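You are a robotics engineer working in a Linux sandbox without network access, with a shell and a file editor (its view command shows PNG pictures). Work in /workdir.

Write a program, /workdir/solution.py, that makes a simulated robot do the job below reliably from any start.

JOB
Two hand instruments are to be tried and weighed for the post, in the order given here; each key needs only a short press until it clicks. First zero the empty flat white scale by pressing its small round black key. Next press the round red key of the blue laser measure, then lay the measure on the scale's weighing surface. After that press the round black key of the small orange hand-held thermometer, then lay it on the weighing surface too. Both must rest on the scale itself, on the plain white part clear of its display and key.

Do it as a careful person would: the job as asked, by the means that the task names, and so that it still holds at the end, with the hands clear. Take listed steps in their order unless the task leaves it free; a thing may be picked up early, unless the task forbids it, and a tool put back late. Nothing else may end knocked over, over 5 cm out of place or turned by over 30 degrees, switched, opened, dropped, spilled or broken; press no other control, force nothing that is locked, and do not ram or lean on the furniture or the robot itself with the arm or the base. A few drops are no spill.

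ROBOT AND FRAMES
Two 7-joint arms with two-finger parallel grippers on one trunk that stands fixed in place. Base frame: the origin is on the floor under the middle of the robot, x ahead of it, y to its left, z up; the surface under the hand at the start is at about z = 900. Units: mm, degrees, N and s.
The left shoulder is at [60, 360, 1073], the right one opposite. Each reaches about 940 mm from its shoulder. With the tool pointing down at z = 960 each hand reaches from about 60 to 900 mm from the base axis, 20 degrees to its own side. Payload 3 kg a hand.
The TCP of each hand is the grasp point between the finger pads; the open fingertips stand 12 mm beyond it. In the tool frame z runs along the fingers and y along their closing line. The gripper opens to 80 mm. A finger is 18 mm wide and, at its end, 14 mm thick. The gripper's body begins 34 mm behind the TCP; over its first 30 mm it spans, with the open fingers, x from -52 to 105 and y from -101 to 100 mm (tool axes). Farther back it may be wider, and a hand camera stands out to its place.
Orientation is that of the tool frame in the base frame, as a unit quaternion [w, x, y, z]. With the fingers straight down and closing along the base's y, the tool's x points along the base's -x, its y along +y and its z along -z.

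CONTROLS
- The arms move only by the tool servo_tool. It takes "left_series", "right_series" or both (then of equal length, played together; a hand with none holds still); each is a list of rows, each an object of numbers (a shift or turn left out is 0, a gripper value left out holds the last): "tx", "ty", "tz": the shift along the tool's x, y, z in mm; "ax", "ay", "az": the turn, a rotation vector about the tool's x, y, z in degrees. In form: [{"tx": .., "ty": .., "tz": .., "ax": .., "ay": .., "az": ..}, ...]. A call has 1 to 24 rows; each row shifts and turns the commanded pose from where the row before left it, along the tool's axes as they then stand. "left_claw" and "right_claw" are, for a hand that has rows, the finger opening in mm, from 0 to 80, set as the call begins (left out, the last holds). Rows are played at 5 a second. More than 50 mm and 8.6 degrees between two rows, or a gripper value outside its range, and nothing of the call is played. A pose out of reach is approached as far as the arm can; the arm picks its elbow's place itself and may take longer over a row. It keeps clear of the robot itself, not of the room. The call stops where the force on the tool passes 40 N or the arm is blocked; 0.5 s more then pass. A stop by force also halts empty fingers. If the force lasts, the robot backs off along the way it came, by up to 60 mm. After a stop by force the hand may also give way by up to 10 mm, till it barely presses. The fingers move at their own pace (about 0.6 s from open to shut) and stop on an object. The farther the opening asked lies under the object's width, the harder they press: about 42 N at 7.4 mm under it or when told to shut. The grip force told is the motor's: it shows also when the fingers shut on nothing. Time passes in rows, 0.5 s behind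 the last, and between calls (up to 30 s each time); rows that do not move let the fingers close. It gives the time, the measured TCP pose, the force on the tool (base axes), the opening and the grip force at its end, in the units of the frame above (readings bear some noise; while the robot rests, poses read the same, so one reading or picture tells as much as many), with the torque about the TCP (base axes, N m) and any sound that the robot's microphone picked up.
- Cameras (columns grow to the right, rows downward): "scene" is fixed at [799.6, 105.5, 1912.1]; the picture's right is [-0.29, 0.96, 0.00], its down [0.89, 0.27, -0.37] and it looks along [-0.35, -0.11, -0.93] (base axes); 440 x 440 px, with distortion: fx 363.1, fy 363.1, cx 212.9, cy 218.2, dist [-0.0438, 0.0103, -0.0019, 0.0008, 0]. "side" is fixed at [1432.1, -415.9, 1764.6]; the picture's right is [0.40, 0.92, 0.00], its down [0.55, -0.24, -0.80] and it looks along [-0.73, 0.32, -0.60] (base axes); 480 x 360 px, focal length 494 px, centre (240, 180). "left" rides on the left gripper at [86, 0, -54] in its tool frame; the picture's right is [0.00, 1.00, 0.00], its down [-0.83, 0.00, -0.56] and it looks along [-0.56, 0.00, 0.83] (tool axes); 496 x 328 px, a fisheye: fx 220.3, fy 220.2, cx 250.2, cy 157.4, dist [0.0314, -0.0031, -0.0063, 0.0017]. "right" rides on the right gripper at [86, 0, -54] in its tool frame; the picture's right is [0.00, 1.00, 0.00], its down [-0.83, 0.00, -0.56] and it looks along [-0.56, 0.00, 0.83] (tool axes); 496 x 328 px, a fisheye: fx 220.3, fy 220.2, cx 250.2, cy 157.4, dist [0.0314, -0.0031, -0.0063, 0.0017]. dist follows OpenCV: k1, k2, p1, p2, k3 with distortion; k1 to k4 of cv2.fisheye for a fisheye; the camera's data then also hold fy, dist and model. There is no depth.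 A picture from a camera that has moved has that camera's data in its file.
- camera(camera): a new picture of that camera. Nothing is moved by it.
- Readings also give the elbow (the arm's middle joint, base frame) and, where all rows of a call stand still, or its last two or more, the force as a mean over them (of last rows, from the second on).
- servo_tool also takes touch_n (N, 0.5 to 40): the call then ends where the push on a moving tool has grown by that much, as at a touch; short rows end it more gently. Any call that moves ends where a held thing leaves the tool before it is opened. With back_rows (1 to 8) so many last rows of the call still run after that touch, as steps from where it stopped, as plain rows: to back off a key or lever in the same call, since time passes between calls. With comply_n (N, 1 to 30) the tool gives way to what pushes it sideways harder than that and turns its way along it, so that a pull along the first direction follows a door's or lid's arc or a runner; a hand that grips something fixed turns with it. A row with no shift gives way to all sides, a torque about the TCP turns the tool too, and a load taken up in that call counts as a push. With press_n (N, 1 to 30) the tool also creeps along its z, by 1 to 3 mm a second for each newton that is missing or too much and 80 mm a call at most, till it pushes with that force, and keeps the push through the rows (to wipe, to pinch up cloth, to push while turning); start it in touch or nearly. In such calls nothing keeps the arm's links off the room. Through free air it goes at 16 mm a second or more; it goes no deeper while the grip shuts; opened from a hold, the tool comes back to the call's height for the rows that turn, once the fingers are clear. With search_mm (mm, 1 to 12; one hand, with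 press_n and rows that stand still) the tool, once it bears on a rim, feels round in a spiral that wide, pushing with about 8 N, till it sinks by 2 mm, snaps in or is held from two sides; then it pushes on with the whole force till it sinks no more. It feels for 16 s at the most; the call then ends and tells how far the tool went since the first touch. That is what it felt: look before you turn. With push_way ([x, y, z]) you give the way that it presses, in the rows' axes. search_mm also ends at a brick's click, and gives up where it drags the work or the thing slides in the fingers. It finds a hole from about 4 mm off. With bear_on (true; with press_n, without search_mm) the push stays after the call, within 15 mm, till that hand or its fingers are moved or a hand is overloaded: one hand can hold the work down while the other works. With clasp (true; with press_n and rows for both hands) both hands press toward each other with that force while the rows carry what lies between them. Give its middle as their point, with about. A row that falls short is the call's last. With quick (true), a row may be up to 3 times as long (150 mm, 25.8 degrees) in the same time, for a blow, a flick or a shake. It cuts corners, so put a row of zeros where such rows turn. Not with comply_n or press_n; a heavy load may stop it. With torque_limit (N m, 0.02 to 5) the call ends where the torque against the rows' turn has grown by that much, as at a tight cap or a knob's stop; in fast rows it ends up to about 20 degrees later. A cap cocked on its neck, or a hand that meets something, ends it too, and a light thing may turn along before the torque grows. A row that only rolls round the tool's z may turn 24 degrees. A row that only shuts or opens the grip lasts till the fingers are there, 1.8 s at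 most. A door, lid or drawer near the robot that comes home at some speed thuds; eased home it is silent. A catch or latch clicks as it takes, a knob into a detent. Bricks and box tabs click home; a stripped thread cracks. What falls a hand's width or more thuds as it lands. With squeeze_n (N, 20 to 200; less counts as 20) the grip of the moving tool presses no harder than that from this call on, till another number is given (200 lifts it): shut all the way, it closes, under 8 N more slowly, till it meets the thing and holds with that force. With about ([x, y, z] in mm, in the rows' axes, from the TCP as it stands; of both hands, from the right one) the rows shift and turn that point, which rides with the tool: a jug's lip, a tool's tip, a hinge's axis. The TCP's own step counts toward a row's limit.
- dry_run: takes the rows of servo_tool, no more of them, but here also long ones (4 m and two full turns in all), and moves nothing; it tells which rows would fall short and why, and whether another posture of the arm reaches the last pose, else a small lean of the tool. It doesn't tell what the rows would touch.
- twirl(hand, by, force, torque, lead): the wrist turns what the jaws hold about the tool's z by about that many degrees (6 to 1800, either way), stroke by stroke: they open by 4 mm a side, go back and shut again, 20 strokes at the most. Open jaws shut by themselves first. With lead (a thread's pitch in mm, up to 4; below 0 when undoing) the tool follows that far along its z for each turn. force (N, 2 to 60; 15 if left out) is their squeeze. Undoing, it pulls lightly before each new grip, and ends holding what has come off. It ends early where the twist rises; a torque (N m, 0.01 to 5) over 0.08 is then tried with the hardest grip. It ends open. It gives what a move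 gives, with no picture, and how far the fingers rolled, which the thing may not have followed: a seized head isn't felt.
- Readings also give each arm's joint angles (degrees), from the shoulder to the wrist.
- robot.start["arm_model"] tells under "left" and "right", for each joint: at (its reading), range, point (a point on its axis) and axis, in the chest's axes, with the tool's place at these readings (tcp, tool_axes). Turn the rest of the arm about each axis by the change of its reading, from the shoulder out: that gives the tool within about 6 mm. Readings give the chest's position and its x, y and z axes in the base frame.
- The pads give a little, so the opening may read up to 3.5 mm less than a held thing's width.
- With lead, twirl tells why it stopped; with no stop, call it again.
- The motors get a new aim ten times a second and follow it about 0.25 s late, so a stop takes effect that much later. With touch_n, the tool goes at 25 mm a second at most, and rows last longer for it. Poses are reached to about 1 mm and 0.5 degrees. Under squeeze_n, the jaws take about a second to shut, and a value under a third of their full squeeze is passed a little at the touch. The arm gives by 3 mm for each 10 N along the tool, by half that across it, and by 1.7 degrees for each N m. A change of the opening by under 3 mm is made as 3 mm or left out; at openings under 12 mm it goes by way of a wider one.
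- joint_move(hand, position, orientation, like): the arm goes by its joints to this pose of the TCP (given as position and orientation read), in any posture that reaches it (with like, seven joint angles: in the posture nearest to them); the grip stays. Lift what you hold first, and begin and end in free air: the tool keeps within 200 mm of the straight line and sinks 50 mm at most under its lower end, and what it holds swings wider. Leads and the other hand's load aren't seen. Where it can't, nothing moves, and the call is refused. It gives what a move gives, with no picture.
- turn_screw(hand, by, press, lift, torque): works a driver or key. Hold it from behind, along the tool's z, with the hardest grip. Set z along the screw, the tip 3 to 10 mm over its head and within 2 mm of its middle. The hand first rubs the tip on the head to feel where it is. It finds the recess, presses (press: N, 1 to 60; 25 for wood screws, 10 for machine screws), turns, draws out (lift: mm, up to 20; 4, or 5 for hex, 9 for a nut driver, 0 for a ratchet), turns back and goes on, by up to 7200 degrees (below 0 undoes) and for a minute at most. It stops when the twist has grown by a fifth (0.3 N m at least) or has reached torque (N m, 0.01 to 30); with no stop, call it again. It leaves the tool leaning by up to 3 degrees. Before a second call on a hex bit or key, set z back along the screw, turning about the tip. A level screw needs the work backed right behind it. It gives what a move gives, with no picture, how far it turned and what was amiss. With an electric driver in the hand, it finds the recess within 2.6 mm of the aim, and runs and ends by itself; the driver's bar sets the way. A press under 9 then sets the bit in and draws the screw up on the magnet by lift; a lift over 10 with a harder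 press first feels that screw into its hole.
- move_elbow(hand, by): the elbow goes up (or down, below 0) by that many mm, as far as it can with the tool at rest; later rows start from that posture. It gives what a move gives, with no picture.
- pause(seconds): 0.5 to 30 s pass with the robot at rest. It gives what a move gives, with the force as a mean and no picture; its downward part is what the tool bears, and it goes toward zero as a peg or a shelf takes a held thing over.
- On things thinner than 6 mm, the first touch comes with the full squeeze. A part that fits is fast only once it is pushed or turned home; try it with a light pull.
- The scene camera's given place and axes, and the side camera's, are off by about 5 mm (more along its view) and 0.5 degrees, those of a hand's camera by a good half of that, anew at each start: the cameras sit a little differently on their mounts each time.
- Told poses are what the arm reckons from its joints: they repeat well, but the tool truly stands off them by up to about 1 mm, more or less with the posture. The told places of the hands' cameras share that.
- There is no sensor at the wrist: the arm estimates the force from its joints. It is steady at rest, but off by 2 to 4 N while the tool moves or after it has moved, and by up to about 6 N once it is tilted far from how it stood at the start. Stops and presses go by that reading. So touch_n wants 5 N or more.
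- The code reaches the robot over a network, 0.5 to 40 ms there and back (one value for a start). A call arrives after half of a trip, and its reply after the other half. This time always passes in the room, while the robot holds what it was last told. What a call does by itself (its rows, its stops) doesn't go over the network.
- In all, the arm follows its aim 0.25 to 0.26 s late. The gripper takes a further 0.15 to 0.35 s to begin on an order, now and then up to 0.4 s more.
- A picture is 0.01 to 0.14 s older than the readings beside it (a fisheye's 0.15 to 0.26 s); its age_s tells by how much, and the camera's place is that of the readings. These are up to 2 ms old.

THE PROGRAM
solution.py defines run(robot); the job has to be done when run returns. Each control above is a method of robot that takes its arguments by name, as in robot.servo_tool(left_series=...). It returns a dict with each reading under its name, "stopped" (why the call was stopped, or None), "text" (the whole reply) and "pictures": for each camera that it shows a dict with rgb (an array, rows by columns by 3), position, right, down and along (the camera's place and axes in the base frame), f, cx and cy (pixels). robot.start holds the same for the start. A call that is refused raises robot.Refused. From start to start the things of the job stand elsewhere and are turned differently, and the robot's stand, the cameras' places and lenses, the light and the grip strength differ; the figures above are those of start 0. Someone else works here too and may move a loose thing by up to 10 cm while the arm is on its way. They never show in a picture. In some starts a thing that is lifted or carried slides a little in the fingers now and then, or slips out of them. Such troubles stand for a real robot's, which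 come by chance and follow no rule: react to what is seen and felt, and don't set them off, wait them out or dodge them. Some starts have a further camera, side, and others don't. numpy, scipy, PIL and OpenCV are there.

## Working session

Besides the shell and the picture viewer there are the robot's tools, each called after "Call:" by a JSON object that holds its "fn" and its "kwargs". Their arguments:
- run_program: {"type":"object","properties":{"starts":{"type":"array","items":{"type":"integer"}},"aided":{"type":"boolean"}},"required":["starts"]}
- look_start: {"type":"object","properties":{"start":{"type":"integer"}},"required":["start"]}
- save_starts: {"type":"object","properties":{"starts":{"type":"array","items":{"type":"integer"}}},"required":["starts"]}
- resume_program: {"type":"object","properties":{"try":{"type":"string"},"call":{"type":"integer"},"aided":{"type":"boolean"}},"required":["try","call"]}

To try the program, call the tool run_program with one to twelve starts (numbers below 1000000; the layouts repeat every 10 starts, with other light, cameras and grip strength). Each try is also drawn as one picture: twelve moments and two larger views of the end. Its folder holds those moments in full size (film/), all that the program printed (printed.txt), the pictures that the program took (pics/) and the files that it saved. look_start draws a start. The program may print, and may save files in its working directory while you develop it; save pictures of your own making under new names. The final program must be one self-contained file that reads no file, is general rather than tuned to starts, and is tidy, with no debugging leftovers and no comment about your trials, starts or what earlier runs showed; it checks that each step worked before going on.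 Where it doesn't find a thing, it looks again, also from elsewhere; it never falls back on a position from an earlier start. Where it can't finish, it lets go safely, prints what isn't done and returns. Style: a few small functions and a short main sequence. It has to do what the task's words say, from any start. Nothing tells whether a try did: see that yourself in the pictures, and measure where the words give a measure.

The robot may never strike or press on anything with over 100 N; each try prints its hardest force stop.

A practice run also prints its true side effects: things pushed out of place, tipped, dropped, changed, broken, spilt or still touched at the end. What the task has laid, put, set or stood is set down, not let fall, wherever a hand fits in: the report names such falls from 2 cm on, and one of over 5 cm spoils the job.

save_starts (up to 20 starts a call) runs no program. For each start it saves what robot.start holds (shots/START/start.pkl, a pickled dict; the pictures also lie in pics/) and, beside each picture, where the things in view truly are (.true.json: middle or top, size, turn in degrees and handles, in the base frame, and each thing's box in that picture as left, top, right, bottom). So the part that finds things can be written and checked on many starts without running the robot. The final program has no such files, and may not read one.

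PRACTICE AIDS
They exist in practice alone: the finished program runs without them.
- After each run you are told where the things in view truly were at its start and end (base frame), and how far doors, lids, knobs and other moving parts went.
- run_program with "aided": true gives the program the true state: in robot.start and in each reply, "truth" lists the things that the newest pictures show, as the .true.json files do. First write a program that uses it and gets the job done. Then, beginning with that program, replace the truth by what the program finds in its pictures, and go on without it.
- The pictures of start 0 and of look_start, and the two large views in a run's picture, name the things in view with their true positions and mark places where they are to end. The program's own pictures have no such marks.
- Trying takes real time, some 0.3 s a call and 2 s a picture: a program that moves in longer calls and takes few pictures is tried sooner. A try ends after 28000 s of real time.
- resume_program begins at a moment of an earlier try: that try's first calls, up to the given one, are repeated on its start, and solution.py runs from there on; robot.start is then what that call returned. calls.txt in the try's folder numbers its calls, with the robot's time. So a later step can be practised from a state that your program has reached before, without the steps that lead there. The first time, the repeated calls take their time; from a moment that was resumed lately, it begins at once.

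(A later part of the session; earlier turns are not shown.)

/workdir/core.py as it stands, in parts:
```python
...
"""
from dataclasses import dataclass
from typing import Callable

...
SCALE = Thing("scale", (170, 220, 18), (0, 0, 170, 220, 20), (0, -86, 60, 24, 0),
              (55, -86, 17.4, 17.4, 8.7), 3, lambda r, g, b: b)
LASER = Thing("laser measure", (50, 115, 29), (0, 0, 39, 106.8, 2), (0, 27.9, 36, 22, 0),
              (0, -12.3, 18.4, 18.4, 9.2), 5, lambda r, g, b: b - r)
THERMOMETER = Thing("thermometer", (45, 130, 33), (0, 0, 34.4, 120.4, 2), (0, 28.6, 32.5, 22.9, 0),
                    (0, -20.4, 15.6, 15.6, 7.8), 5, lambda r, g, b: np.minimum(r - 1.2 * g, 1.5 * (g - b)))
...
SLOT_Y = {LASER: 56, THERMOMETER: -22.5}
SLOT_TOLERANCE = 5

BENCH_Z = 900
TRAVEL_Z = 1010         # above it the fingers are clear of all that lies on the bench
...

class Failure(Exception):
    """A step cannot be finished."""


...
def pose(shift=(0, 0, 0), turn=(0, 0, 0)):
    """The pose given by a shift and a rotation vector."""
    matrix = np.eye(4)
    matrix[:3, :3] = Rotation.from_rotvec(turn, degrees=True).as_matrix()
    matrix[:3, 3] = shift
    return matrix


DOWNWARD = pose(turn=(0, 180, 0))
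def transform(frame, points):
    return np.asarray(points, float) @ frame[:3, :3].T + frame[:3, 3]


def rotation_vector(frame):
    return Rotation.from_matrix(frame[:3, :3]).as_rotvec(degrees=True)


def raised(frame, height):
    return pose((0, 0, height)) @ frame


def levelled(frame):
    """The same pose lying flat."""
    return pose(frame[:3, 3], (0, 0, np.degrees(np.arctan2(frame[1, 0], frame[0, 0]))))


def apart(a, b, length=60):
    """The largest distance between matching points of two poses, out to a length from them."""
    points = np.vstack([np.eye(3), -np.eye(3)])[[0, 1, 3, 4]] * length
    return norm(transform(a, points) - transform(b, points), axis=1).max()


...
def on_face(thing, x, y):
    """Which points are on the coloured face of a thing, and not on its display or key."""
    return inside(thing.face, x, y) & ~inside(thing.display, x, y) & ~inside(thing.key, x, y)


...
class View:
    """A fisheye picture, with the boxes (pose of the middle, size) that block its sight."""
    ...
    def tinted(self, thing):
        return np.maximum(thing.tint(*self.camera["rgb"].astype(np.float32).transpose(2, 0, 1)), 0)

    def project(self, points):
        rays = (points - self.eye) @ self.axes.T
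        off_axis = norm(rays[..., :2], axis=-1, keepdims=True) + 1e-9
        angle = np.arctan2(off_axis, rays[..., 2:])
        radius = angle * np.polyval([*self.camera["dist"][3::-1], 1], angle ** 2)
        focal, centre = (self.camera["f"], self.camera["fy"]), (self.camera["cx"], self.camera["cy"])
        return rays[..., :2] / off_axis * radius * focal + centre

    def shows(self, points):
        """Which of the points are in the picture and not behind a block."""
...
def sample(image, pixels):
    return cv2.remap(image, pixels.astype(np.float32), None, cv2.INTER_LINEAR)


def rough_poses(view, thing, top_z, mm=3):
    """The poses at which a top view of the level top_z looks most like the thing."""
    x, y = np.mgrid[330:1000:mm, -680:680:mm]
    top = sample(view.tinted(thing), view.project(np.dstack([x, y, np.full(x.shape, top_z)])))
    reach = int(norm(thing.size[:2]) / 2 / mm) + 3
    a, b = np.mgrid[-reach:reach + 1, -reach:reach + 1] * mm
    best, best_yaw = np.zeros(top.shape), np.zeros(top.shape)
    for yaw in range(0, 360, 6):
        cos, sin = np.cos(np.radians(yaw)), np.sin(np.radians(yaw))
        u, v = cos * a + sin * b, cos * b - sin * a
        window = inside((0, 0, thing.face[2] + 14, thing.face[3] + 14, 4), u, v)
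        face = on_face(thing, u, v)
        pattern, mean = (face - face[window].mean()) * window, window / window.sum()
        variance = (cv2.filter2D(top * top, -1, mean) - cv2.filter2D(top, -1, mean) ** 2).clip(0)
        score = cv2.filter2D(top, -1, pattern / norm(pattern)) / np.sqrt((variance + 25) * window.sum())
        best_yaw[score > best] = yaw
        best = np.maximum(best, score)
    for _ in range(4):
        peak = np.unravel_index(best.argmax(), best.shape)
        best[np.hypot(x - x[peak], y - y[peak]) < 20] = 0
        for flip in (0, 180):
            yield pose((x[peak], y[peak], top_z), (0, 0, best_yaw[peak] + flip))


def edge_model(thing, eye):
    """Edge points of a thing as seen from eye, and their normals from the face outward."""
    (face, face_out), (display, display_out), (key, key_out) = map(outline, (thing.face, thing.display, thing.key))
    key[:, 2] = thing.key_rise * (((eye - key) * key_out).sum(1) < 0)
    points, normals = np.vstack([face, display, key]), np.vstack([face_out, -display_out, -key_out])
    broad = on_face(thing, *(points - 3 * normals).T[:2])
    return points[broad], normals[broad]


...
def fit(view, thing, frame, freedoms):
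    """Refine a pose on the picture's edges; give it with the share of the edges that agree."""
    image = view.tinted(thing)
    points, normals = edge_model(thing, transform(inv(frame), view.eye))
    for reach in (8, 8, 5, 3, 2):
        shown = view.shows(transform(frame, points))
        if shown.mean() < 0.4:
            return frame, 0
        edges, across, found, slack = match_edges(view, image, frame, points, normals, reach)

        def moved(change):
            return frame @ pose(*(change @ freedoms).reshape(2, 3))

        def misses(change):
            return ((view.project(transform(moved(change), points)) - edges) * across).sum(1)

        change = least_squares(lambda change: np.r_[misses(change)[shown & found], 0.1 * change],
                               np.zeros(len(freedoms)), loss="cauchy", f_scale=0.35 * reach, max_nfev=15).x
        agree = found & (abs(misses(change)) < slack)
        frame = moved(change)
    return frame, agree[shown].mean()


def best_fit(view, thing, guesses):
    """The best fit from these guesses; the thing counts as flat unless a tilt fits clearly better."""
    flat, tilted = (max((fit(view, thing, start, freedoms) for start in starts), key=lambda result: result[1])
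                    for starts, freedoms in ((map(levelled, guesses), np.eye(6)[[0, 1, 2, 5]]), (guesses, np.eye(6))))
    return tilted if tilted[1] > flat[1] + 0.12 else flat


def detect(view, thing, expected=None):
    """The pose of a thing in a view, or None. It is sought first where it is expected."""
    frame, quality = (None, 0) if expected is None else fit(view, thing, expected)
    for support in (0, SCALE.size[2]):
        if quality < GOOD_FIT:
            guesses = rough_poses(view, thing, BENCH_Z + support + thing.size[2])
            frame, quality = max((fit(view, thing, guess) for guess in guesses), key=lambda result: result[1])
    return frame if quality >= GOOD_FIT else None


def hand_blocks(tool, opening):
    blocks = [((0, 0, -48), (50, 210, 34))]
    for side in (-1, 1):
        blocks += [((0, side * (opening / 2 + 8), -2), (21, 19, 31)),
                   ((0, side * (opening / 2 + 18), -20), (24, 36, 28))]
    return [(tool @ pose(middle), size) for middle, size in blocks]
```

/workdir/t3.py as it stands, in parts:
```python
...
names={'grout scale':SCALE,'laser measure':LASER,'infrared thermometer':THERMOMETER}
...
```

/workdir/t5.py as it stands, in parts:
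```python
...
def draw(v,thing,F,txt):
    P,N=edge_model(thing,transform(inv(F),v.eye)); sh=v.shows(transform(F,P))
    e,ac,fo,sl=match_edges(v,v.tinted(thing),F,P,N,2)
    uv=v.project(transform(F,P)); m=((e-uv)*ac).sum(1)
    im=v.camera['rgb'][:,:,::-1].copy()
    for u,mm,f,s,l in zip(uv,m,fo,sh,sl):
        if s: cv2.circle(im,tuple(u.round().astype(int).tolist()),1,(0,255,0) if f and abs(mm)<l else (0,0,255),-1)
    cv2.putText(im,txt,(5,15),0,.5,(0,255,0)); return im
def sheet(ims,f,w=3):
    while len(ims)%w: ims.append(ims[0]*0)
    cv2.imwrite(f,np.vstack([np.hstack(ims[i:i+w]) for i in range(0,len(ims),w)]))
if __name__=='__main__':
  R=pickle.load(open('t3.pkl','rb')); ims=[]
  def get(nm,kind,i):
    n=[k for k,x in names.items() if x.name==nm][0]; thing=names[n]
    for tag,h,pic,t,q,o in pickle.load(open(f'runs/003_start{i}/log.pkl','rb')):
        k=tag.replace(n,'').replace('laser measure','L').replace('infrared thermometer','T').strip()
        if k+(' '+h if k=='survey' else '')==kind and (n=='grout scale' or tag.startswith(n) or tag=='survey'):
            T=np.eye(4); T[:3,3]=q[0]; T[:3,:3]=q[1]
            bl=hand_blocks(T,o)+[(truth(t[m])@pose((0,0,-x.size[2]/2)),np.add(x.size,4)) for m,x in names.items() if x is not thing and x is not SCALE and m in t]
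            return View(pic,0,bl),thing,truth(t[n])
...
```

View /workdir/v/mask.png

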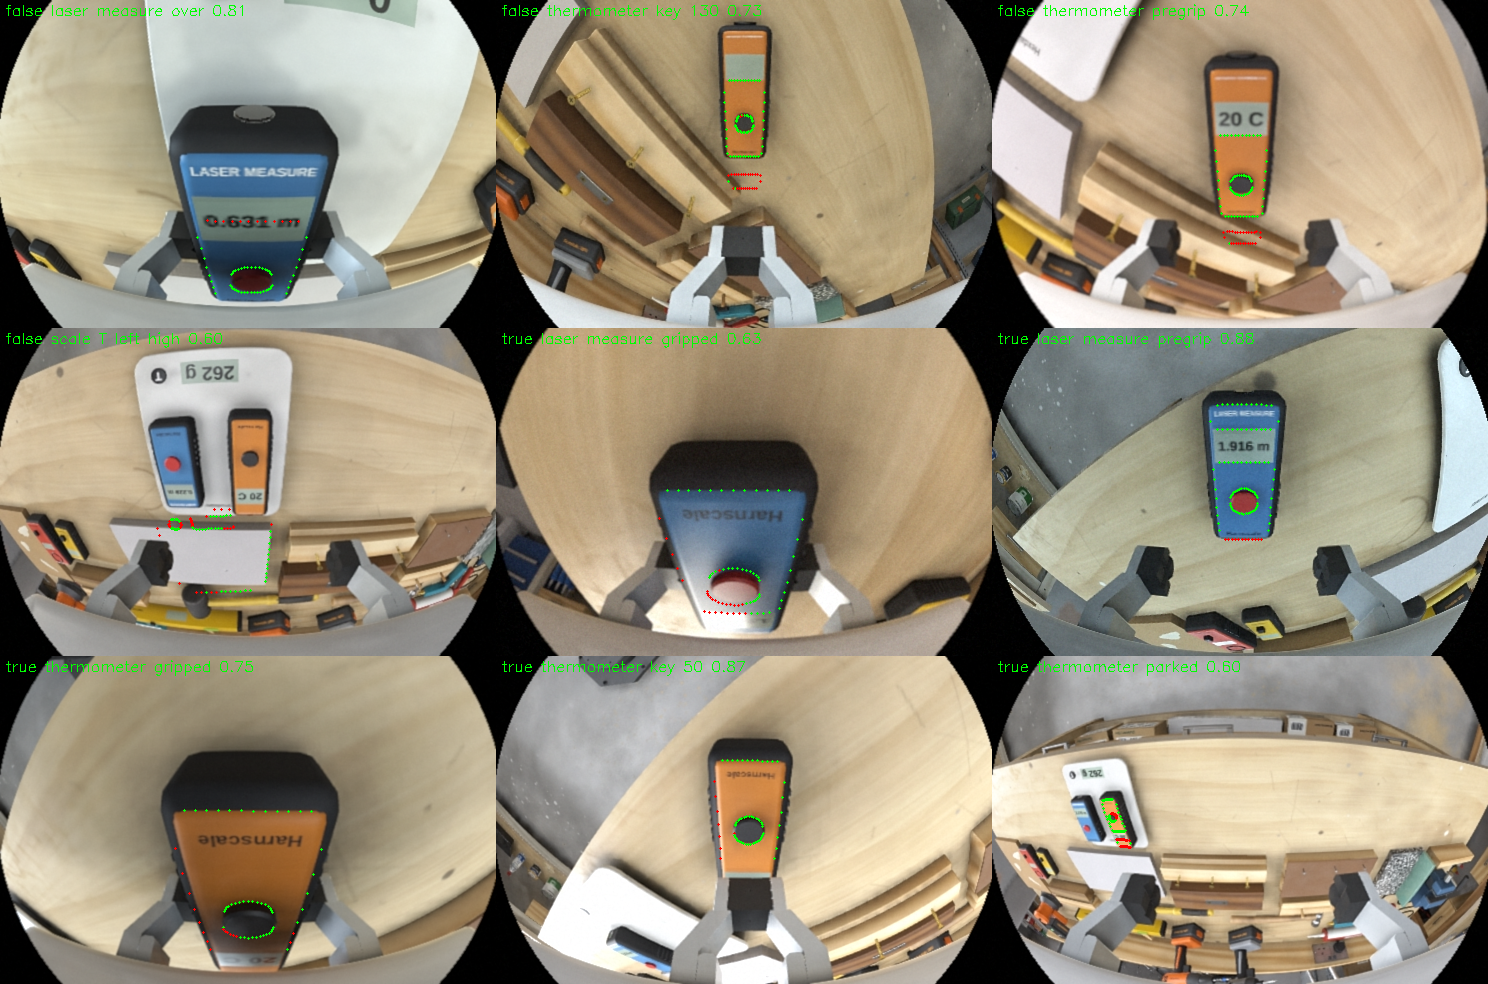

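```bash
cd /workdir && python - <<'EOF'
s=open('core.py').read()
a=s.index('def rough_poses('); b=s.index('def edge_model(')
s=s[:a]+'''def rough_poses(view, thing, top_z, mm=3):
    """The poses at which a top view of the level top_z looks most like the thing."""
    middle = view.eye + view.axes[2] * (top_z - view.eye[2]) / view.axes[2, 2]
    x, y = np.mgrid[-450:450:mm, -450:450:mm] + middle[:2, None, None]
    top = sample(view.tinted(thing), view.project(np.dstack([x, y, np.full(x.shape, top_z)])))
    reach = int(norm(thing.size[:2]) / 2 / mm) + 3
    a, b = np.mgrid[-reach:reach + 1, -reach:reach + 1] * mm
    best, best_yaw = np.zeros(top.shape), np.zeros(top.shape)
    for yaw in range(0, 360, 6):
        cos, sin = np.cos(np.radians(yaw)), np.sin(np.radians(yaw))
        face = on_face(thing, cos * a + sin * b, cos * b - sin * a).astype(np.uint8)
        window = cv2.morphologyEx(face, cv2.MORPH_GRADIENT, np.ones((5, 5))) > 0
        pattern, mean = (face - face[window].mean()) * window, window / window.sum()
        variance = (cv2.filter2D(top * top, -1, mean) - cv2.filter2D(top, -1, mean) ** 2).clip(0)
        score = cv2.filter2D(top, -1, pattern / norm(pattern)) / np.sqrt((variance + 25) * window.sum())
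        best_yaw[score > best] = yaw
        best = np.maximum(best, score)
    poses = []
    for _ in range(4):
        peak = np.unravel_index(best.argmax(), best.shape)
        best[np.hypot(x - x[peak], y - y[peak]) < 20] = 0
        poses += [pose((x[peak], y[peak], top_z), (0, 0, best_yaw[peak] + flip)) for flip in (0, 180)]
    return poses


'''+s[b:]
s=s.replace('''        if shown.mean() < 0.4:
            return frame, 0
''','''        if shown.mean() < 0.33:
            return Sighting(0, frame)
''').replace("    return frame, agree[shown].mean()\n","    return Sighting(agree[shown].mean(), frame)\n")
s=s.replace('''class Failure(Exception):''','''@dataclass(frozen=True, order=True)
class Sighting:
    quality: float      # the share of the edges in view that agree with the pose
    place: np.ndarray = field(compare=False)


class Failure(Exception):''').replace("import dataclass\n","import dataclass, field\n")
s=s.replace('''"""Refine a pose on the picture's edges; give it with the share of the edges that agree."""''','''"""Refine a pose on the picture's edges, along the given freedoms (rows of shift and turn)."""''')
a=s.index('def best_fit(')
s=s[:a]+'''def best_fit(view, thing, guesses):
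    """The best fit from these guesses; the thing counts as flat unless a tilt fits clearly better."""
    flat = max(fit(view, thing, levelled(guess), np.eye(6)[[0, 1, 2, 5]]) for guess in guesses)
    tilted = max(fit(view, thing, guess, np.eye(6)) for guess in guesses)
    return tilted if tilted.quality > flat.quality + 0.12 else flat


def detect(view, thing, expected=None):
    """Sight a thing where it is expected, or else anywhere on the bench or the scale; None if not."""
    sightings = []
    if expected is not None:
        nearby = best_fit(view, thing, [expected])
        if nearby.quality >= SURE_FIT:
            return nearby
        if nearby.quality >= WEAK_FIT:
            sightings.append(nearby)
    for support in (0,) if thing is SCALE else (0, SCALE.size[2]):
        anywhere = best_fit(view, thing, rough_poses(view, thing, BENCH_Z + support + thing.size[2]))
        if anywhere.quality >= GOOD_FIT:
            sightings.append(anywhere)
    return max(sightings, default=None)


# ------------------------------------------------------------------- hands

class Hand:
    """One arm with its gripper and camera; side is 1 for the left one and -1 for the right."""

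    def __init__(self, robot, name, side):
        self.robot, self.name, self.side = robot, name, side
        self.depth_error = 0.0      # how much farther along its view the camera sits than is told
        self.read(robot.start)

    def read(self, reply):
        w, x, y, z = reply[self.name + "_orientation"]
        self.tool = pose(reply[self.name + "_position"], Rotation.from_quat([x, y, z, w]).as_rotvec(degrees=True))
        self.opening = reply[self.name + "_opening"]
        self.holding = self.opening > 5 and reply[self.name + "_gripper_force"] > 10

    def view(self, blocks):
        """A new picture, in which the gripper and these further blocks hide things."""
        parts = [((0, 0, -48), (50, 210, 34))]
        for side in (-1, 1):
            parts += [((0, side * (self.opening / 2 + 8), -2), (21, 19, 31)),
                      ((0, side * (self.opening / 2 + 18), -20), (24, 36, 28))]
        picture = self.robot.camera(camera=self.name)["pictures"][self.name]
        return View(picture, self.depth_error, blocks + [(self.tool @ pose(at), size) for at, size in parts])

    def ease(self, tool):
        """How well a pose of the tool suits the wrist, with a slight liking for the present one."""
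        return tool[:3, 0] @ (np.array([-1, self.side, 0]) + 0.3 * self.tool[:3, 0])

    def pose_at(self, spot):
        """The tool's pose that points down at a spot and closes along the spot's x."""
        return max((spot @ pose(turn=(0, 0, yaw)) @ DOWNWARD for yaw in (90, -90)), key=self.ease)

    def servo(self, rows, claw=None, **options):
        options[self.name + "_series"] = [dict(zip(ROW_KEYS, map(float, row))) for row in rows]
        if claw is not None:
            options[self.name + "_claw"] = float(claw)
        reply = self.robot.servo_tool(**options)
        self.read(reply)
        return reply

    def move(self, target, step=45, **options):
        """Go straight to a pose, step mm a row; tell whether nothing stopped the hand."""
        change = inv(self.tool) @ target
        shift, turn = change[:3, 3], rotation_vector(change)
        count = int(max(norm(shift) / step, norm(turn) / 8)) + 1
        rows = [np.r_[transform(pose(turn=-turn * i / count), shift), turn] / count for i in range(count)]
        return not any(self.servo(rows[i:i + 24], **options)["stopped"] for i in range(0, count, 24))

    def travel(self, target, claw):
        """Go to a pose with empty fingers; unless it is close by, through the free air."""
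        legs = [(target, claw)]
        if apart(self.tool, target) > 15:
            up, across = (raised(frame, max(TRAVEL_Z - frame[2, 3], 0)) for frame in (self.tool, target))
            legs = [(up, None), (across, claw), (target, claw)]
        for stop, opening in legs:
            there = apart(self.tool, stop) < 2 and (opening is None or abs(self.opening - opening) < 3)
            if not there and not self.move(stop, step=20 if opening is None else 45, claw=opening):
                raise Failure(f"the {self.name} hand was stopped on its way")

    def withdraw(self, viewpoint=VIEWPOINTS[0]):
        self.travel(pose(np.multiply(viewpoint, (1, self.side, 1))) @ DOWNWARD, claw=80)

    def click(self, key, force):
        """Press a key briefly with the shut fingers; tell whether it clicked."""
        self.move(raised(key, 22), step=10)
        stroke = [(0, 0, 1.5)] * 18 + [(0, 0, -10)] * 2
        if "click" not in self.servo(stroke, touch_n=force, back_rows=2)["text"]:
            return False
        seen_too_high = key[2, 3] - (self.tool[2, 3] - 20 - KEY_TOUCH)
        self.depth_error = np.clip(self.depth_error + seen_too_high / VIEW_SLOPE, -10, 10)
        return True

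    def set_fingers(self, opening):
        self.servo([()] * 4, claw=opening)

    def set_down(self):
        """Lower what the fingers hold until it bears, and let go of it."""
        if self.holding:
            opening = min(self.opening + 10, 80)
            self.move(raised(self.tool, -48), step=1.5, touch_n=6)
            self.set_fingers(opening)


# --------------------------------------------------------------------- job

class Job:
    """The two hands, the one at work, and where each thing was last seen."""

    def __init__(self, robot):
        self.hands = Hand(robot, "left", 1), Hand(robot, "right", -1)
        self.hand = self.hands[0]
        self.places = {}

    def view(self, hand, thing):
        """A picture for a look at a thing, which the instruments may partly hide."""
        return hand.view([(place @ pose((0, 0, -other.size[2] / 2)), np.add(other.size, 4))
                          for other, place in self.places.items() if other not in (thing, SCALE)])

    def see(self, thing):
        """Look at a thing from where the working hand is; tell whether it was seen."""
        sighting = detect(self.view(self.hand, thing), thing, self.places[thing])
        if sighting:
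            self.places[thing] = sighting.place
        return bool(sighting)

    def search(self, thing):
        """Draw both hands back and look for a thing, from one viewpoint after another."""
        for viewpoint in VIEWPOINTS:
            for hand in self.hands:
                hand.withdraw(viewpoint)
            sightings = list(filter(None, (detect(self.view(hand, thing), thing) for hand in self.hands)))
            if sightings:
                self.places[thing] = max(sightings).place
                return
        raise Failure(f"the {thing.name} is nowhere to be seen")

    def turn_to(self, thing):
        """Find a thing and give the work to the hand on its side."""
        self.search(thing)
        key_y = transform(self.places[thing], (*thing.key[:2], 0))[1]
        self.hand = max(self.hands, key=lambda hand: hand.side * key_y)

    def hover(self, thing, spot, height, claw):
        """Follow a thing until the hand is seen to stand over a spot on it; give the pose at the spot."""
        for _ in range(8):
            self.hand.travel(raised(self.hand.pose_at(self.places[thing] @ spot), height), claw)
            if not self.see(thing):
                self.search(thing)
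            target = self.hand.pose_at(self.places[thing] @ spot)
            if apart(self.hand.tool, raised(target, height)) < height / 10:
                return target
        raise Failure(f"the {self.hand.name} hand cannot get over the {thing.name}")

    def press_key(self, thing):
        self.turn_to(thing)
        for force in (8, 8, 12, 18):
            key = self.hover(thing, pose((*thing.key[:2], thing.key_rise)), AIM_HEIGHT, claw=0)
            if self.hand.click(key, force):
                return
        raise Failure(f"the key of the {thing.name} does not click")

    def pick(self, thing):
        """Grip an instrument at its middle, or nearer an end if a finger meets something there."""
        width = thing.size[0]
        for along in (0, 25, -25):
            grip = self.hover(thing, pose((0, along, -GRIP_DEPTH)), AIM_HEIGHT, claw=width + 16)
            self.hand.move(grip, step=3, touch_n=8)
            if apart(self.hand.tool, grip) < 8:
                self.hand.set_fingers(0)
                return abs(self.hand.opening - width) < 4
        return False

    def carry(self, thing):
        """Take the gripped instrument low along its lane to over its slot, as long as it stays in the hand."""
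        hand, scale, height = self.hand, self.places[SCALE], CARRY_GAP + thing.size[2]
        start = levelled(inv(scale) @ self.places[thing])
        over = max((slot(thing, yaw, height) for yaw in (90, -90)),
                   key=lambda goal: hand.ease(scale @ goal @ inv(self.places[thing]) @ hand.tool))
        beside = pose((np.clip(1.5 * start[0, 3], -LANE_START, LANE_START), 0, 0)) @ over
        for goal in (raised(start, height - start[2, 3]), beside, over, over):
            self.see(thing)
            if goal is over: self.view(hand, SCALE)
            held = inv(hand.tool) @ self.places[thing]
            arrived = hand.move(self.places[SCALE] @ goal @ inv(held), step=20)
            self.places[thing] = hand.tool @ held
            if not (arrived and hand.holding):
                return

    def survey_scale(self):
        self.hover(SCALE, pose(turn=(0, 0, 90)), SURVEY_HEIGHT, claw=80)

    def rests_in_slot(self, thing):
        """Look from above whether an instrument lies flat in its slot on the scale."""
        self.survey_scale()
        if not self.see(thing):
            return False
        place = inv(self.places[SCALE]) @ self.places[thing]
        return (abs(place[2, 3] - thing.size[2]) < 10 and
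                min(apart(place, slot(thing, yaw, place[2, 3])) for yaw in (90, -90)) < SLOT_TOLERANCE)

    def lay(self, thing):
        self.survey_scale()
        for _ in range(8):
            if self.pick(thing):
                self.carry(thing)
            self.hand.set_down()
            if self.rests_in_slot(thing):
                return
        raise Failure(f"the {thing.name} does not come to rest in its place")

    def confirm(self):
        """See that both instruments still lie well, and lay anew any that does not."""
        for thing in SLOT_Y:
            if not self.rests_in_slot(thing):
                self.turn_to(thing)
                self.lay(thing)

    def clear_hands(self):
        for hand in self.hands:
            try:
                hand.set_down()
                hand.withdraw()
            except (Failure, hand.robot.Refused) as trouble:
                print(f"The {hand.name} hand is not drawn back: {trouble}")


def slot(thing, yaw, height):
    """An instrument's pose at its slot, in the scale's frame, with its top at a height."""
    return pose((0, SLOT_Y[thing], height), (0, 0, yaw))


def run(robot):
    job = Job(robot)
    steps = [("zero the scale", lambda: job.press_key(SCALE)),
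             ("press the laser measure's key", lambda: job.press_key(LASER)),
             ("lay the laser measure on the scale", lambda: job.lay(LASER)),
             ("press the thermometer's key", lambda: job.press_key(THERMOMETER)),
             ("lay the thermometer on the scale", lambda: job.lay(THERMOMETER)),
             ("check that both rest on the scale", job.confirm)]
    try:
        while steps:
            steps[0][1]()
            steps.pop(0)
        print("Done: the scale is zeroed, and both instruments are tried and rest on it.")
    except (Failure, robot.Refused) as trouble:
        print(f"Stopped: {trouble}. Not done: {'; '.join(name for name, _ in steps)}.")
    job.clear_hands()
'''
a=s.index('BENCH_Z = 900'); b=s.index('@dataclass(frozen=True, order=True)')
s=s[:a]+'''LANE_START = 150        # from the scale's middle to where an instrument is turned into its lane

BENCH_Z = 900
TRAVEL_Z = 1010         # above it the fingers are clear of all that lies on the bench
VIEWPOINTS = ((560, 300, 1220), (470, 260, 1260), (560, 480, 1220), (700, 300, 1220))
AIM_HEIGHT, SURVEY_HEIGHT = 42, 170
GRIP_DEPTH = 10
CARRY_GAP = 14          # between a carried instrument and the top of the scale
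KEY_TOUCH = 9           # height of the TCP over a key's resting top as a press ends
VIEW_SLOPE = 0.83       # the part of a hand camera's view direction that lies along the fingers
WEAK_FIT, GOOD_FIT, SURE_FIT = 0.5, 0.72, 0.8
ROW_KEYS = ("tx", "ty", "tz", "ax", "ay", "az")


'''+s[b:]
s=s.replace("SLOT_TOLERANCE = 5\n\nLANE","SLOT_TOLERANCE = 5\nLANE")
open('core.py','w').write(s)
EOF
cat > hook.py <<'EOF'


# ---- development hooks
import pickle, re
_LOG=[]; _T={}; _NOW=[0]
_NAMES={SCALE:'grout scale',LASER:'laser measure',THERMOMETER:'infrared thermometer'}
np.set_printoptions(precision=1,suppress=True,linewidth=200)
_servo=Hand.servo
def servo(self,rows,claw=None,**o):
    r=_servo(self,rows,claw,**o); _NOW[0]=r['time_s']
    ex=[l for l in r['text'].split('\n') if not re.match('left|right|chest|time',l)]
    if ex or r['stopped']: print(r['time_s'],self.name,self.tool[:3,3],self.opening,[e[:70] for e in ex])
    return r
Hand.servo=servo
_init=Job.__init__
def init(self,robot):
    class R:
        Refused=robot.Refused; start=robot.start
        def servo_tool(s,**k): return robot.servo_tool(**k)
        def camera(s,**k):
            r=robot.camera(**k)
            for x in r.get('truth') or []: _T[x['name']]=x
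            return r
    _init(self,R())
Job.__init__=init
_detect=detect
def detect(view,thing,expected=None):
    s=_detect(view,thing,expected); t=_T.get(_NAMES[thing]); msg=''
    if s and t:
        G=pose((*t['centre'][:2],t['foot_top_z'][1]),(0,0,t['yaw'])); msg=f'err {s.place[:3,3]-G[:3,3]} {rotation_vector(inv(G)@s.place)}'
    print(' ',_NOW[0],thing.name[:5],'eye',view.eye.round(),'%.2f'%s.quality if s else None,msg)
    return s
_view=Job.view
def view(self,hand,thing):
    v=_view(self,hand,thing)
    _LOG.append((thing.name,hand.name,v.camera,hand.depth_error,v.blocks,self.places.get(thing),dict(_T),hand.tool,hand.opening,_NOW[0]))
    return v
Job.view=view
_run=run
def run(robot):
    try: _run(robot)
    finally: pickle.dump(_LOG,open('log.pkl','wb'))
EOF
cat core.py hook.py > solution.py && python -c "import solution"
```

```text
(no output)
```

Call:
{"fn": "run_program", "kwargs": {"starts": [1], "aided": true}}

```text
start 1: the program ran to its end; ended at 130 s after 106 calls; force stops 0; side effects: none; picture: runs/005_start1/film.png
truly, at the start (base frame, mm): grout scale tare button middle [574.0, -55.0, 919.0], slid to -0.0 (shut 0.0, open 2.0); laser measure key middle [603.0, -260.0, 932.0], slid to -0.0 (shut 0.0, open 3.0); laser measure middle [592.0, -255.0, 914.0], turned 64.0 degrees; grout scale pan top [678.0, 0.0, 918.0], turned -90.0 degrees; thermometer key middle [626.0, 370.0, 936.0], slid to -0.0 (shut 0.0, open 3.0); infrared thermometer middle [643.0, 359.0, 916.0], turned -122.0 degrees; first batten screw middle [835.0, 310.0, 956.0], slid to 0.0 (shut 0.0, open 29.0); second batten screw middle [835.0, 230.0, 956.0], slid to 0.0 (shut 0.0, open 29.0); fixing batten middle [835.0, 230.0, 920.0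], turned -90.0 degrees; grout scale middle [660.0, 0.0, 909.0], turned -90.0 degrees; moisture meter switch middle [842.0, -347.0, 932.0], slid to 0.0 (shut 0.0, open 12.0); pipe detector switch middle [835.0, -438.0, 938.0], slid to 0.0 (shut 0.0, open 12.0); moisture meter middle [877.0, -351.0, 913.0], turned -96.0 degrees
truly, at the end (base frame, mm): grout scale tare button middle [574.0, -55.0, 919.0], slid to -0.0 (shut 0.0, open 2.0); laser measure key middle [713.0, 11.0, 950.0], slid to -0.0 (shut 0.0, open 3.0); laser measure middle [713.0, -1.0, 932.0], turned -180.0 degrees; grout scale pan top [678.0, 0.0, 918.0], turned -90.0 degrees; thermometer key middle [639.0, 19.0, 954.0], slid to -0.0 (shut 0.0, open 3.0); infrared thermometer middle [639.0, -1.0, 934.0], turned 180.0 degrees; first batten screw middle [835.0, 310.0, 956.0], slid to 0.0 (shut 0.0, open 29.0); moisture meter switch middle [842.0, -347.0, 932.0], slid to 0.0 (shut 0.0, open 12.0); third batten screw middle [835.0, 150.0, 956.0], slid to 0.0 (shut 0.0, open 29.0); fixing batten middle [835.0, 230.0, 920.0], turned -90.0 degrees; moisture meter middle [877.0, -351.0, 913.0], turned -96.0 degrees; grout scale middle [660.0, 0.0, 909.0], turned -90.0 degrees
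truly, parts that move: grout scale tare button slides from 0 (shut) to 2 (open) mm: -0 at the start, -0 to -0 on the way, -0 at the end; laser measure key slides from 0 (shut) to 3 (open) mm: -0 at the start, -0 to -0 on the way, -0 at the end; thermometer key slides from 0 (shut) to 3 (open) mm: -0 at the start, -0 to -0 on the way, -0 at the end; first batten screw slides from 0 (shut) to 29 (open) mm: 0 at the start, 0 to 0 on the way, 0 at the end; second batten screw slides from 0 (shut) to 29 (open) mm: 0 at the start, 0 to 0 on the way, 0 at the end; moisture meter switch slides from 0 (shut) to 12 (open) mm: 0 at the start, 0 to 0 on the way, 0 at the end; pipe detector switch slides from 0 (shut) to 12 (open) mm: 0 at the start, 0 to 0 on the way, 0 at the end; fitting bench right drawer slides from 0 (shut) to 310 (open) mm: 0 at the start, 0 to 0 on the way, 0 at the end
 720. -237. 1003.] 0.92 err [-0.5 -4.8  4.7] [0.  0.  0.1]
  50.3 laser eye [ 717.  -84. 1002.] 0.94 err [-0.6 -3.7  4.1] [0.  0.  0.2]
54.1 right [716.3  -0.1 936.8] 50.0 ['stopped in row 12 (right hand): the force on the tool changed by as mu']
  58.1 scale eye [ 662.  -89. 1143.] 0.96 err [-3.1 -5.6  1.4] [0.  0.  0.3]
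  58.1 laser eye [ 662.  -89. 1144.] 1.00 err [-0.7 -4.1 -1.4] [0.  0.  0.6]
  60.2 laser eye [ 720.  -88. 1030.] 0.88 err [-0.4 -2.4  3.2] [0.  0.  0.6]
  61.0 laser eye [ 719.  -86. 1036.] 0.88 err [-1.1 -2.9  2.5] [0.  0.  0.6]
  66.3 laser eye [719. -86. 992.] 0.94 err [-1.  -3.6  4.6] [0.  0.  0.3]
  67.1 laser eye [ 720.  -85. 1003.] 0.96 err [-0.4 -3.9  4.8] [0.  0.  0.2]
  67.9 laser eye [ 715.  -84. 1004.] 0.97 err [-0.4 -4.2  4.8] [ 0.   0.  -0.3]
  68.7 laser eye [ 715.  -89. 1003.] 0.96 err [-1.1 -3.9  4.3] [0.  0.  0.2]
72.1 right [713.6  -3.4 939.1] 50.0 ['stopped in row 10 (right hand): the force on the tool changed by as mu']
  76.7 scale eye [ 658.  -92. 1143.] 0.96 err [-1.9 -3.6  1.4] [0.  0.  0.3]
  76.7 laser eye [ 658.  -92. 1143.] 1.00 err [-0.6 -1.6  2.2] [0.  0.  0.6]
  79.7 therm eye [ 475.  300. 1273.] 0.91 err [-3.6 -3.7  3. ] [ 0.   0.  -1.2]
  79.7 therm eye [ 474. -299. 1274.] None 
  87.6 therm eye [ 552.  413. 1036.] 1.00 err [-1.9 -0.4  1.7] [ 0.   0.  -0.6]
93.0 left [623.7 369.8 966.9] 0.0 ['a touch in row 14; it went on from row 19', 'heard: click']
  96.5 scale eye [ 659.   80. 1141.] 0.98 err [ 0.6 -1.4 -2.8] [ 0.   0.  -0.2]
  101.1 therm eye [ 571.  405. 1018.] 0.88 err [-0.4 -0.7 -0.2] [ 0.   0.  -0.5]
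  106.5 therm eye [572. 403. 974.] 0.88 err [ 0.2 -0.5 -0.9] [ 0.   0.  -0.3]
  107.5 therm eye [ 572.  404. 1004.] 0.88 err [-0.5 -0.5 -0.8] [ 0.   0.  -0.2]
  110.3 therm eye [ 640.  234. 1004.] None 
  115.6 therm eye [ 640.   84. 1005.] None 
122.2 left [638.8  -2.4 940.9] 45.1 ['stopped in row 12 (left hand): the force on the tool changed by as muc']
  126.0 scale eye [ 662.   83. 1136.] 0.97 err [-0.8  0.2 -2.6] [ 0.  0. -0.]
  126.0 therm eye [ 662.   83. 1136.] 0.88 err [-0.1  0.8  0.7] [ 0.   0.  -0.7]
  126.9 scale eye [ 661.   84. 1138.] 0.98 err [-0.9 -0.4 -3.3] [ 0.   0.  -0.1]
  126.9 laser eye [ 661.   84. 1138.] 1.00 err [-0.  -0.7 -2.4] [ 0.   0.  -0.1]
  126.9 scale eye [ 661.   84. 1138.] 0.97 err [-0.9 -0.3 -3.3] [ 0.  0. -0.]
  126.9 therm eye [ 661.   84. 1138.] 0.88 err [-0.   1.1  2.8] [ 0.   0.  -0.7]
Done: the scale is zeroed, and both instruments are tried and rest on it.
```

```bash
cd /workdir && head -22 runs/005_start1/printed.txt && cat > t6.py <<'EOF'
from t5 import *
TH={t.name:t for t in (SCALE,LASER,THERMOMETER)}; NM={v:k for k,v in names.items()}
def entry(e):
    name,h,pic,dep,bl,exp,T,tool,op,now=e
    return View(pic,dep,bl),TH[name],exp,T
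if __name__=='__main__':
    L=pickle.load(open(sys.argv[1]+'/log.pkl','rb')); ims=[]
    for k,e in enumerate(L):
        if len(sys.argv)==2: print(k,e[0],e[1],e[-1],round(float(e[3]),1),end=' | ')
        elif str(k) in sys.argv[2:]:
            v,thing,exp,T=entry(e)
            s=best_fit(v,thing,[exp]) if exp is not None else detect(v,thing)
            sh=v.shows(transform(s.place,edge_model(thing,np.zeros(3))[0])).mean()
            ims.append(draw(v,thing,s.place,f'{k} {thing.name} t={e[-1]} q={s.quality:.2f} shown={sh:.2f}'))
    if ims: sheet(ims,'v/mask.png')
EOF
python t6.py runs/005_start1; python -c "
import pickle; c=pickle.load(open('camerr.pkl','rb')); print(c[1,'right'],c[1,'left'])"
```

```text
  2.1 scale eye [ 475.  299. 1273.] 0.99 err [-2.3 -3.  -1.9] [0.  0.  0.4]
  2.1 scale eye [ 474. -300. 1274.] 0.98 err [-8.3  1.5  3.2] [ 0.   0.  -0.1]
  7.2 scale eye [ 487.  -60. 1017.] 0.96 err [-6.3  1.2  3.9] [ 0.   0.  -0.3]
  8.0 scale eye [ 482.  -53. 1021.] 0.99 err [-6.6  1.   4.1] [ 0.   0.  -0.2]
13.4 right [567.4 -53.6 950.7] 0.0 ['a touch in row 15; it went on from row 19', 'heard: click']
  17.4 laser eye [ 475.  300. 1273.] None 
  17.4 laser eye [ 477. -300. 1270.] 1.00 err [-3.8  1.2 -0.9] [0.  0.  0.5]
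  24.4 laser eye [ 522. -223. 1026.] 1.00 err [-2.   2.2 -3. ] [0.  0.  0.3]
29.2 right [ 601.7 -258.3  962.8] 0.0 ['a touch in row 11; it went on from row 19', 'heard: click']
  33.8 scale eye [ 654.  -85. 1145.] 0.98 err [-0.2 -2.9  3. ] [0.  0.  1.2]
  38.4 laser eye [ 512. -216. 1012.] 0.88 err [-3.2  2.7  0.2] [0.  0.  0.6]
  43.5 laser eye [ 512. -215.  972.] 0.95 err [-5.   3.8  4.6] [0.  0.  0.8]
  44.5 laser eye [ 513. -216. 1003.] 0.95 err [-5.1  3.5  4. ] [0.  0.  0.9]
  48.1 laser eye [ 720. -237. 1003.] 0.92 err [-0.5 -4.8  4.7] [0.  0.  0.1]
  50.3 laser eye [ 717.  -84. 1002.] 0.94 err [-0.6 -3.7  4.1] [0.  0.  0.2]
54.1 right [716.3  -0.1 936.8] 50.0 ['stopped in row 12 (right hand): the force on the tool changed by as mu']
  58.1 scale eye [ 662.  -89. 1143.] 0.96 err [-3.1 -5.6  1.4] [0.  0.  0.3]
  58.1 laser eye [ 662.  -89. 1144.] 1.00 err [-0.7 -4.1 -1.4] [0.  0.  0.6]
  60.2 laser eye [ 720.  -88. 1030.] 0.88 err [-0.4 -2.4  3.2] [0.  0.  0.6]
  61.0 laser eye [ 719.  -86. 1036.] 0.88 err [-1.1 -2.9  2.5] [0.  0.  0.6]
  66.3 laser eye [719. -86. 992.] 0.94 err [-1.  -3.6  4.6] [0.  0.  0.3]
  67.1 laser eye [ 720.  -85. 1003.] 0.96 err [-0.4 -3.9  4.8] [0.  0.  0.2]
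0 scale left 2.1 0.0 | 1 scale right 2.1 0.0 | 2 scale right 7.2 0.0 | 3 scale right 8.0 0.0 | 4 laser measure left 17.4 0.0 | 5 laser measure right 17.4 4.1 | 6 laser measure right 24.4 4.1 | 7 scale right 33.8 0.8 | 8 laser measure right 38.4 0.8 | 9 laser measure right 43.5 0.8 | 10 laser measure right 44.5 0.8 | 11 laser measure right 48.1 0.8 | 12 scale right 48.1 0.8 | 13 laser measure right 50.3 0.8 | 14 scale right 50.3 0.8 | 15 scale right 58.1 0.8 | 16 laser measure right 58.1 0.8 | 17 laser measure right 60.2 0.8 | 18 laser measure right 61.0 0.8 | 19 laser measure right 66.3 0.8 | 20 laser measure right 67.1 0.8 | 21 laser measure right 67.9 0.8 | 22 scale right 67.9 0.8 | 23 laser measure right 68.7 0.8 | 24 scale right 68.7 0.8 | 25 scale right 76.7 0.8 | 26 laser measure right 76.7 0.8 | 27 thermometer left 79.7 0.0 | 28 thermometer right 79.7 0.8 | 29 thermometer left 87.6 0.0 | 30 scale left 96.5 2.2 | 31 thermometer left 101.1 2.2 | 32 thermometer left 106.5 2.2 | 33 thermometer left 107.5 2.2 | 34 thermometer left 110.3 2.2 | 35 scale left 110.3 2.2 | 36 thermometer left 115.6 2.2 | 37 scale left 115.6 2.2 | 38 scale left 126.0 2.2 | 39 thermometer left 126.0 2.2 | 40 scale left 126.9 2.2 | 41 laser measure left 126.9 2.2 | 42 scale left 126.9 2.2 | 43 thermometer left 126.9 2.2 | [-3.4366964  -0.5086639   3.06298851  0.00708452 -0.2969453   0.46674965] [-0.23840466  0.06096134 -0.20515528 -0.02674946 -0.17453061 -0.27226832]
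```

View /workdir/runs/005_start1/film.png

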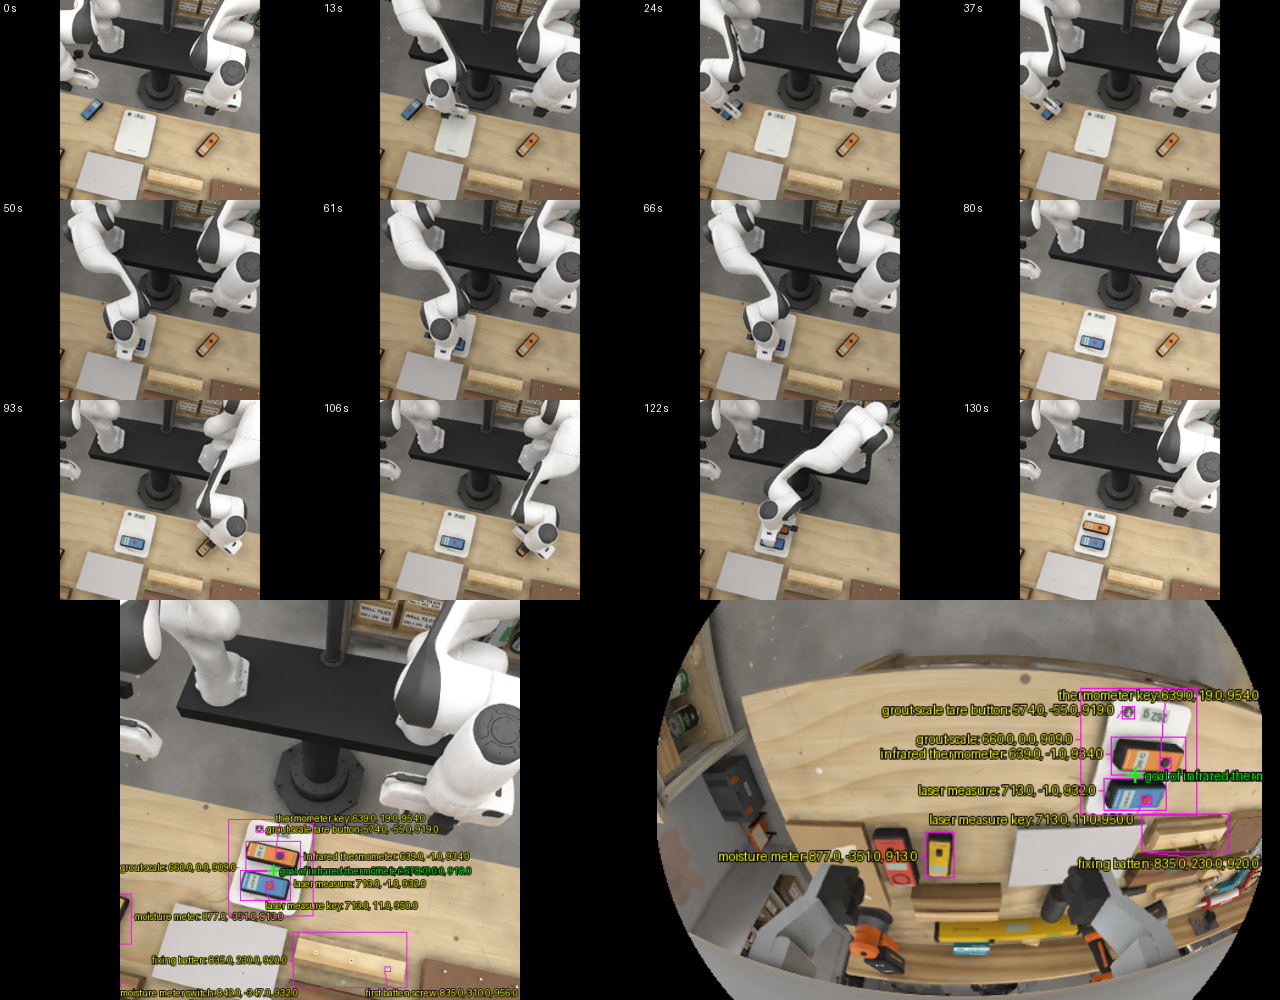

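```bash
cd /workdir && python t6.py runs/005_start1 6 7 8 9 14 15 34 36 37
```

```text
(no output)
```

View /workdir/v/mask.png

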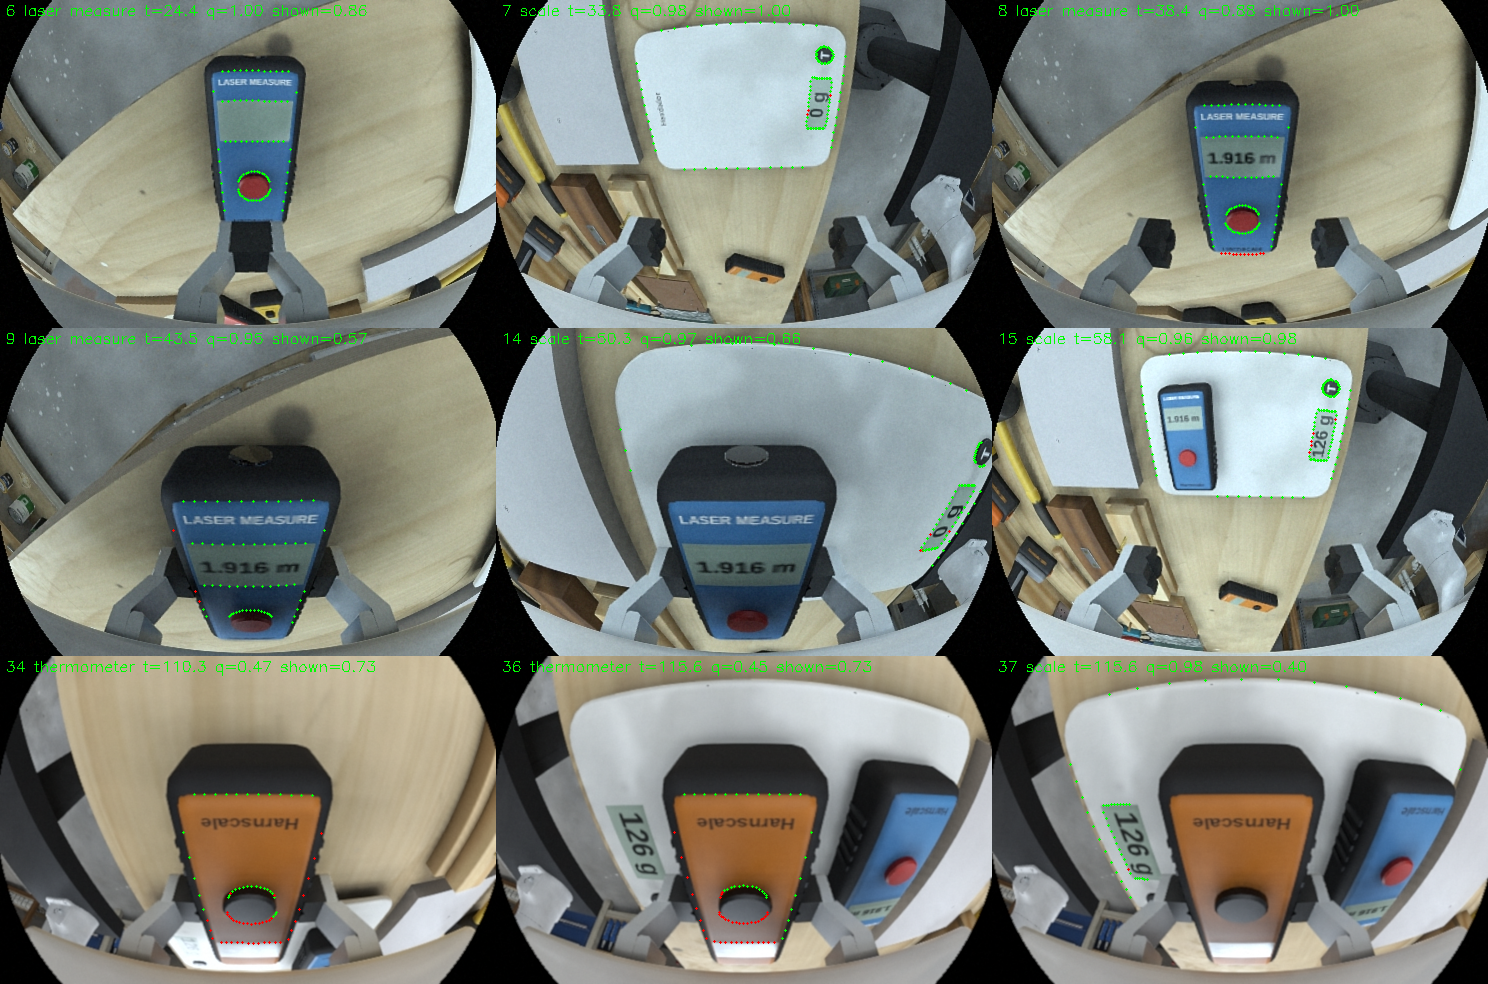

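```bash
cd /workdir && python - <<'EOF'
s=open('core.py').read()
s=s.replace("            if goal is over: self.view(hand, SCALE)\n","").replace('''        for goal in (raised(start, height - start[2, 3]), beside, over, over):
            self.see(thing)
''','''        for goal in (raised(start, height - start[2, 3]), beside, over, over.copy()):
            self.see(thing)
            if goal is not over and apart(goal, over) == 0:
                self.see(SCALE)
''').replace("WEAK_FIT, GOOD_FIT, SURE_FIT = 0.5,","WEAK_FIT, GOOD_FIT, SURE_FIT = 0.4,")
open('core.py','w').write(s)
EOF
cat core.py hook.py > solution.py && echo 'import builtins,io
_buf=io.StringIO(); _print=print
def print(*a): _print(*a,file=_buf)
_run2=run
def run(robot):
    try: _run2(robot)
    finally: open("out.txt","w").write(_buf.getvalue()); _print(_buf.getvalue().splitlines()[-1])' > quiet.py && cat core.py hook.py quiet.py > solution.py
```

```text
(no output)
```

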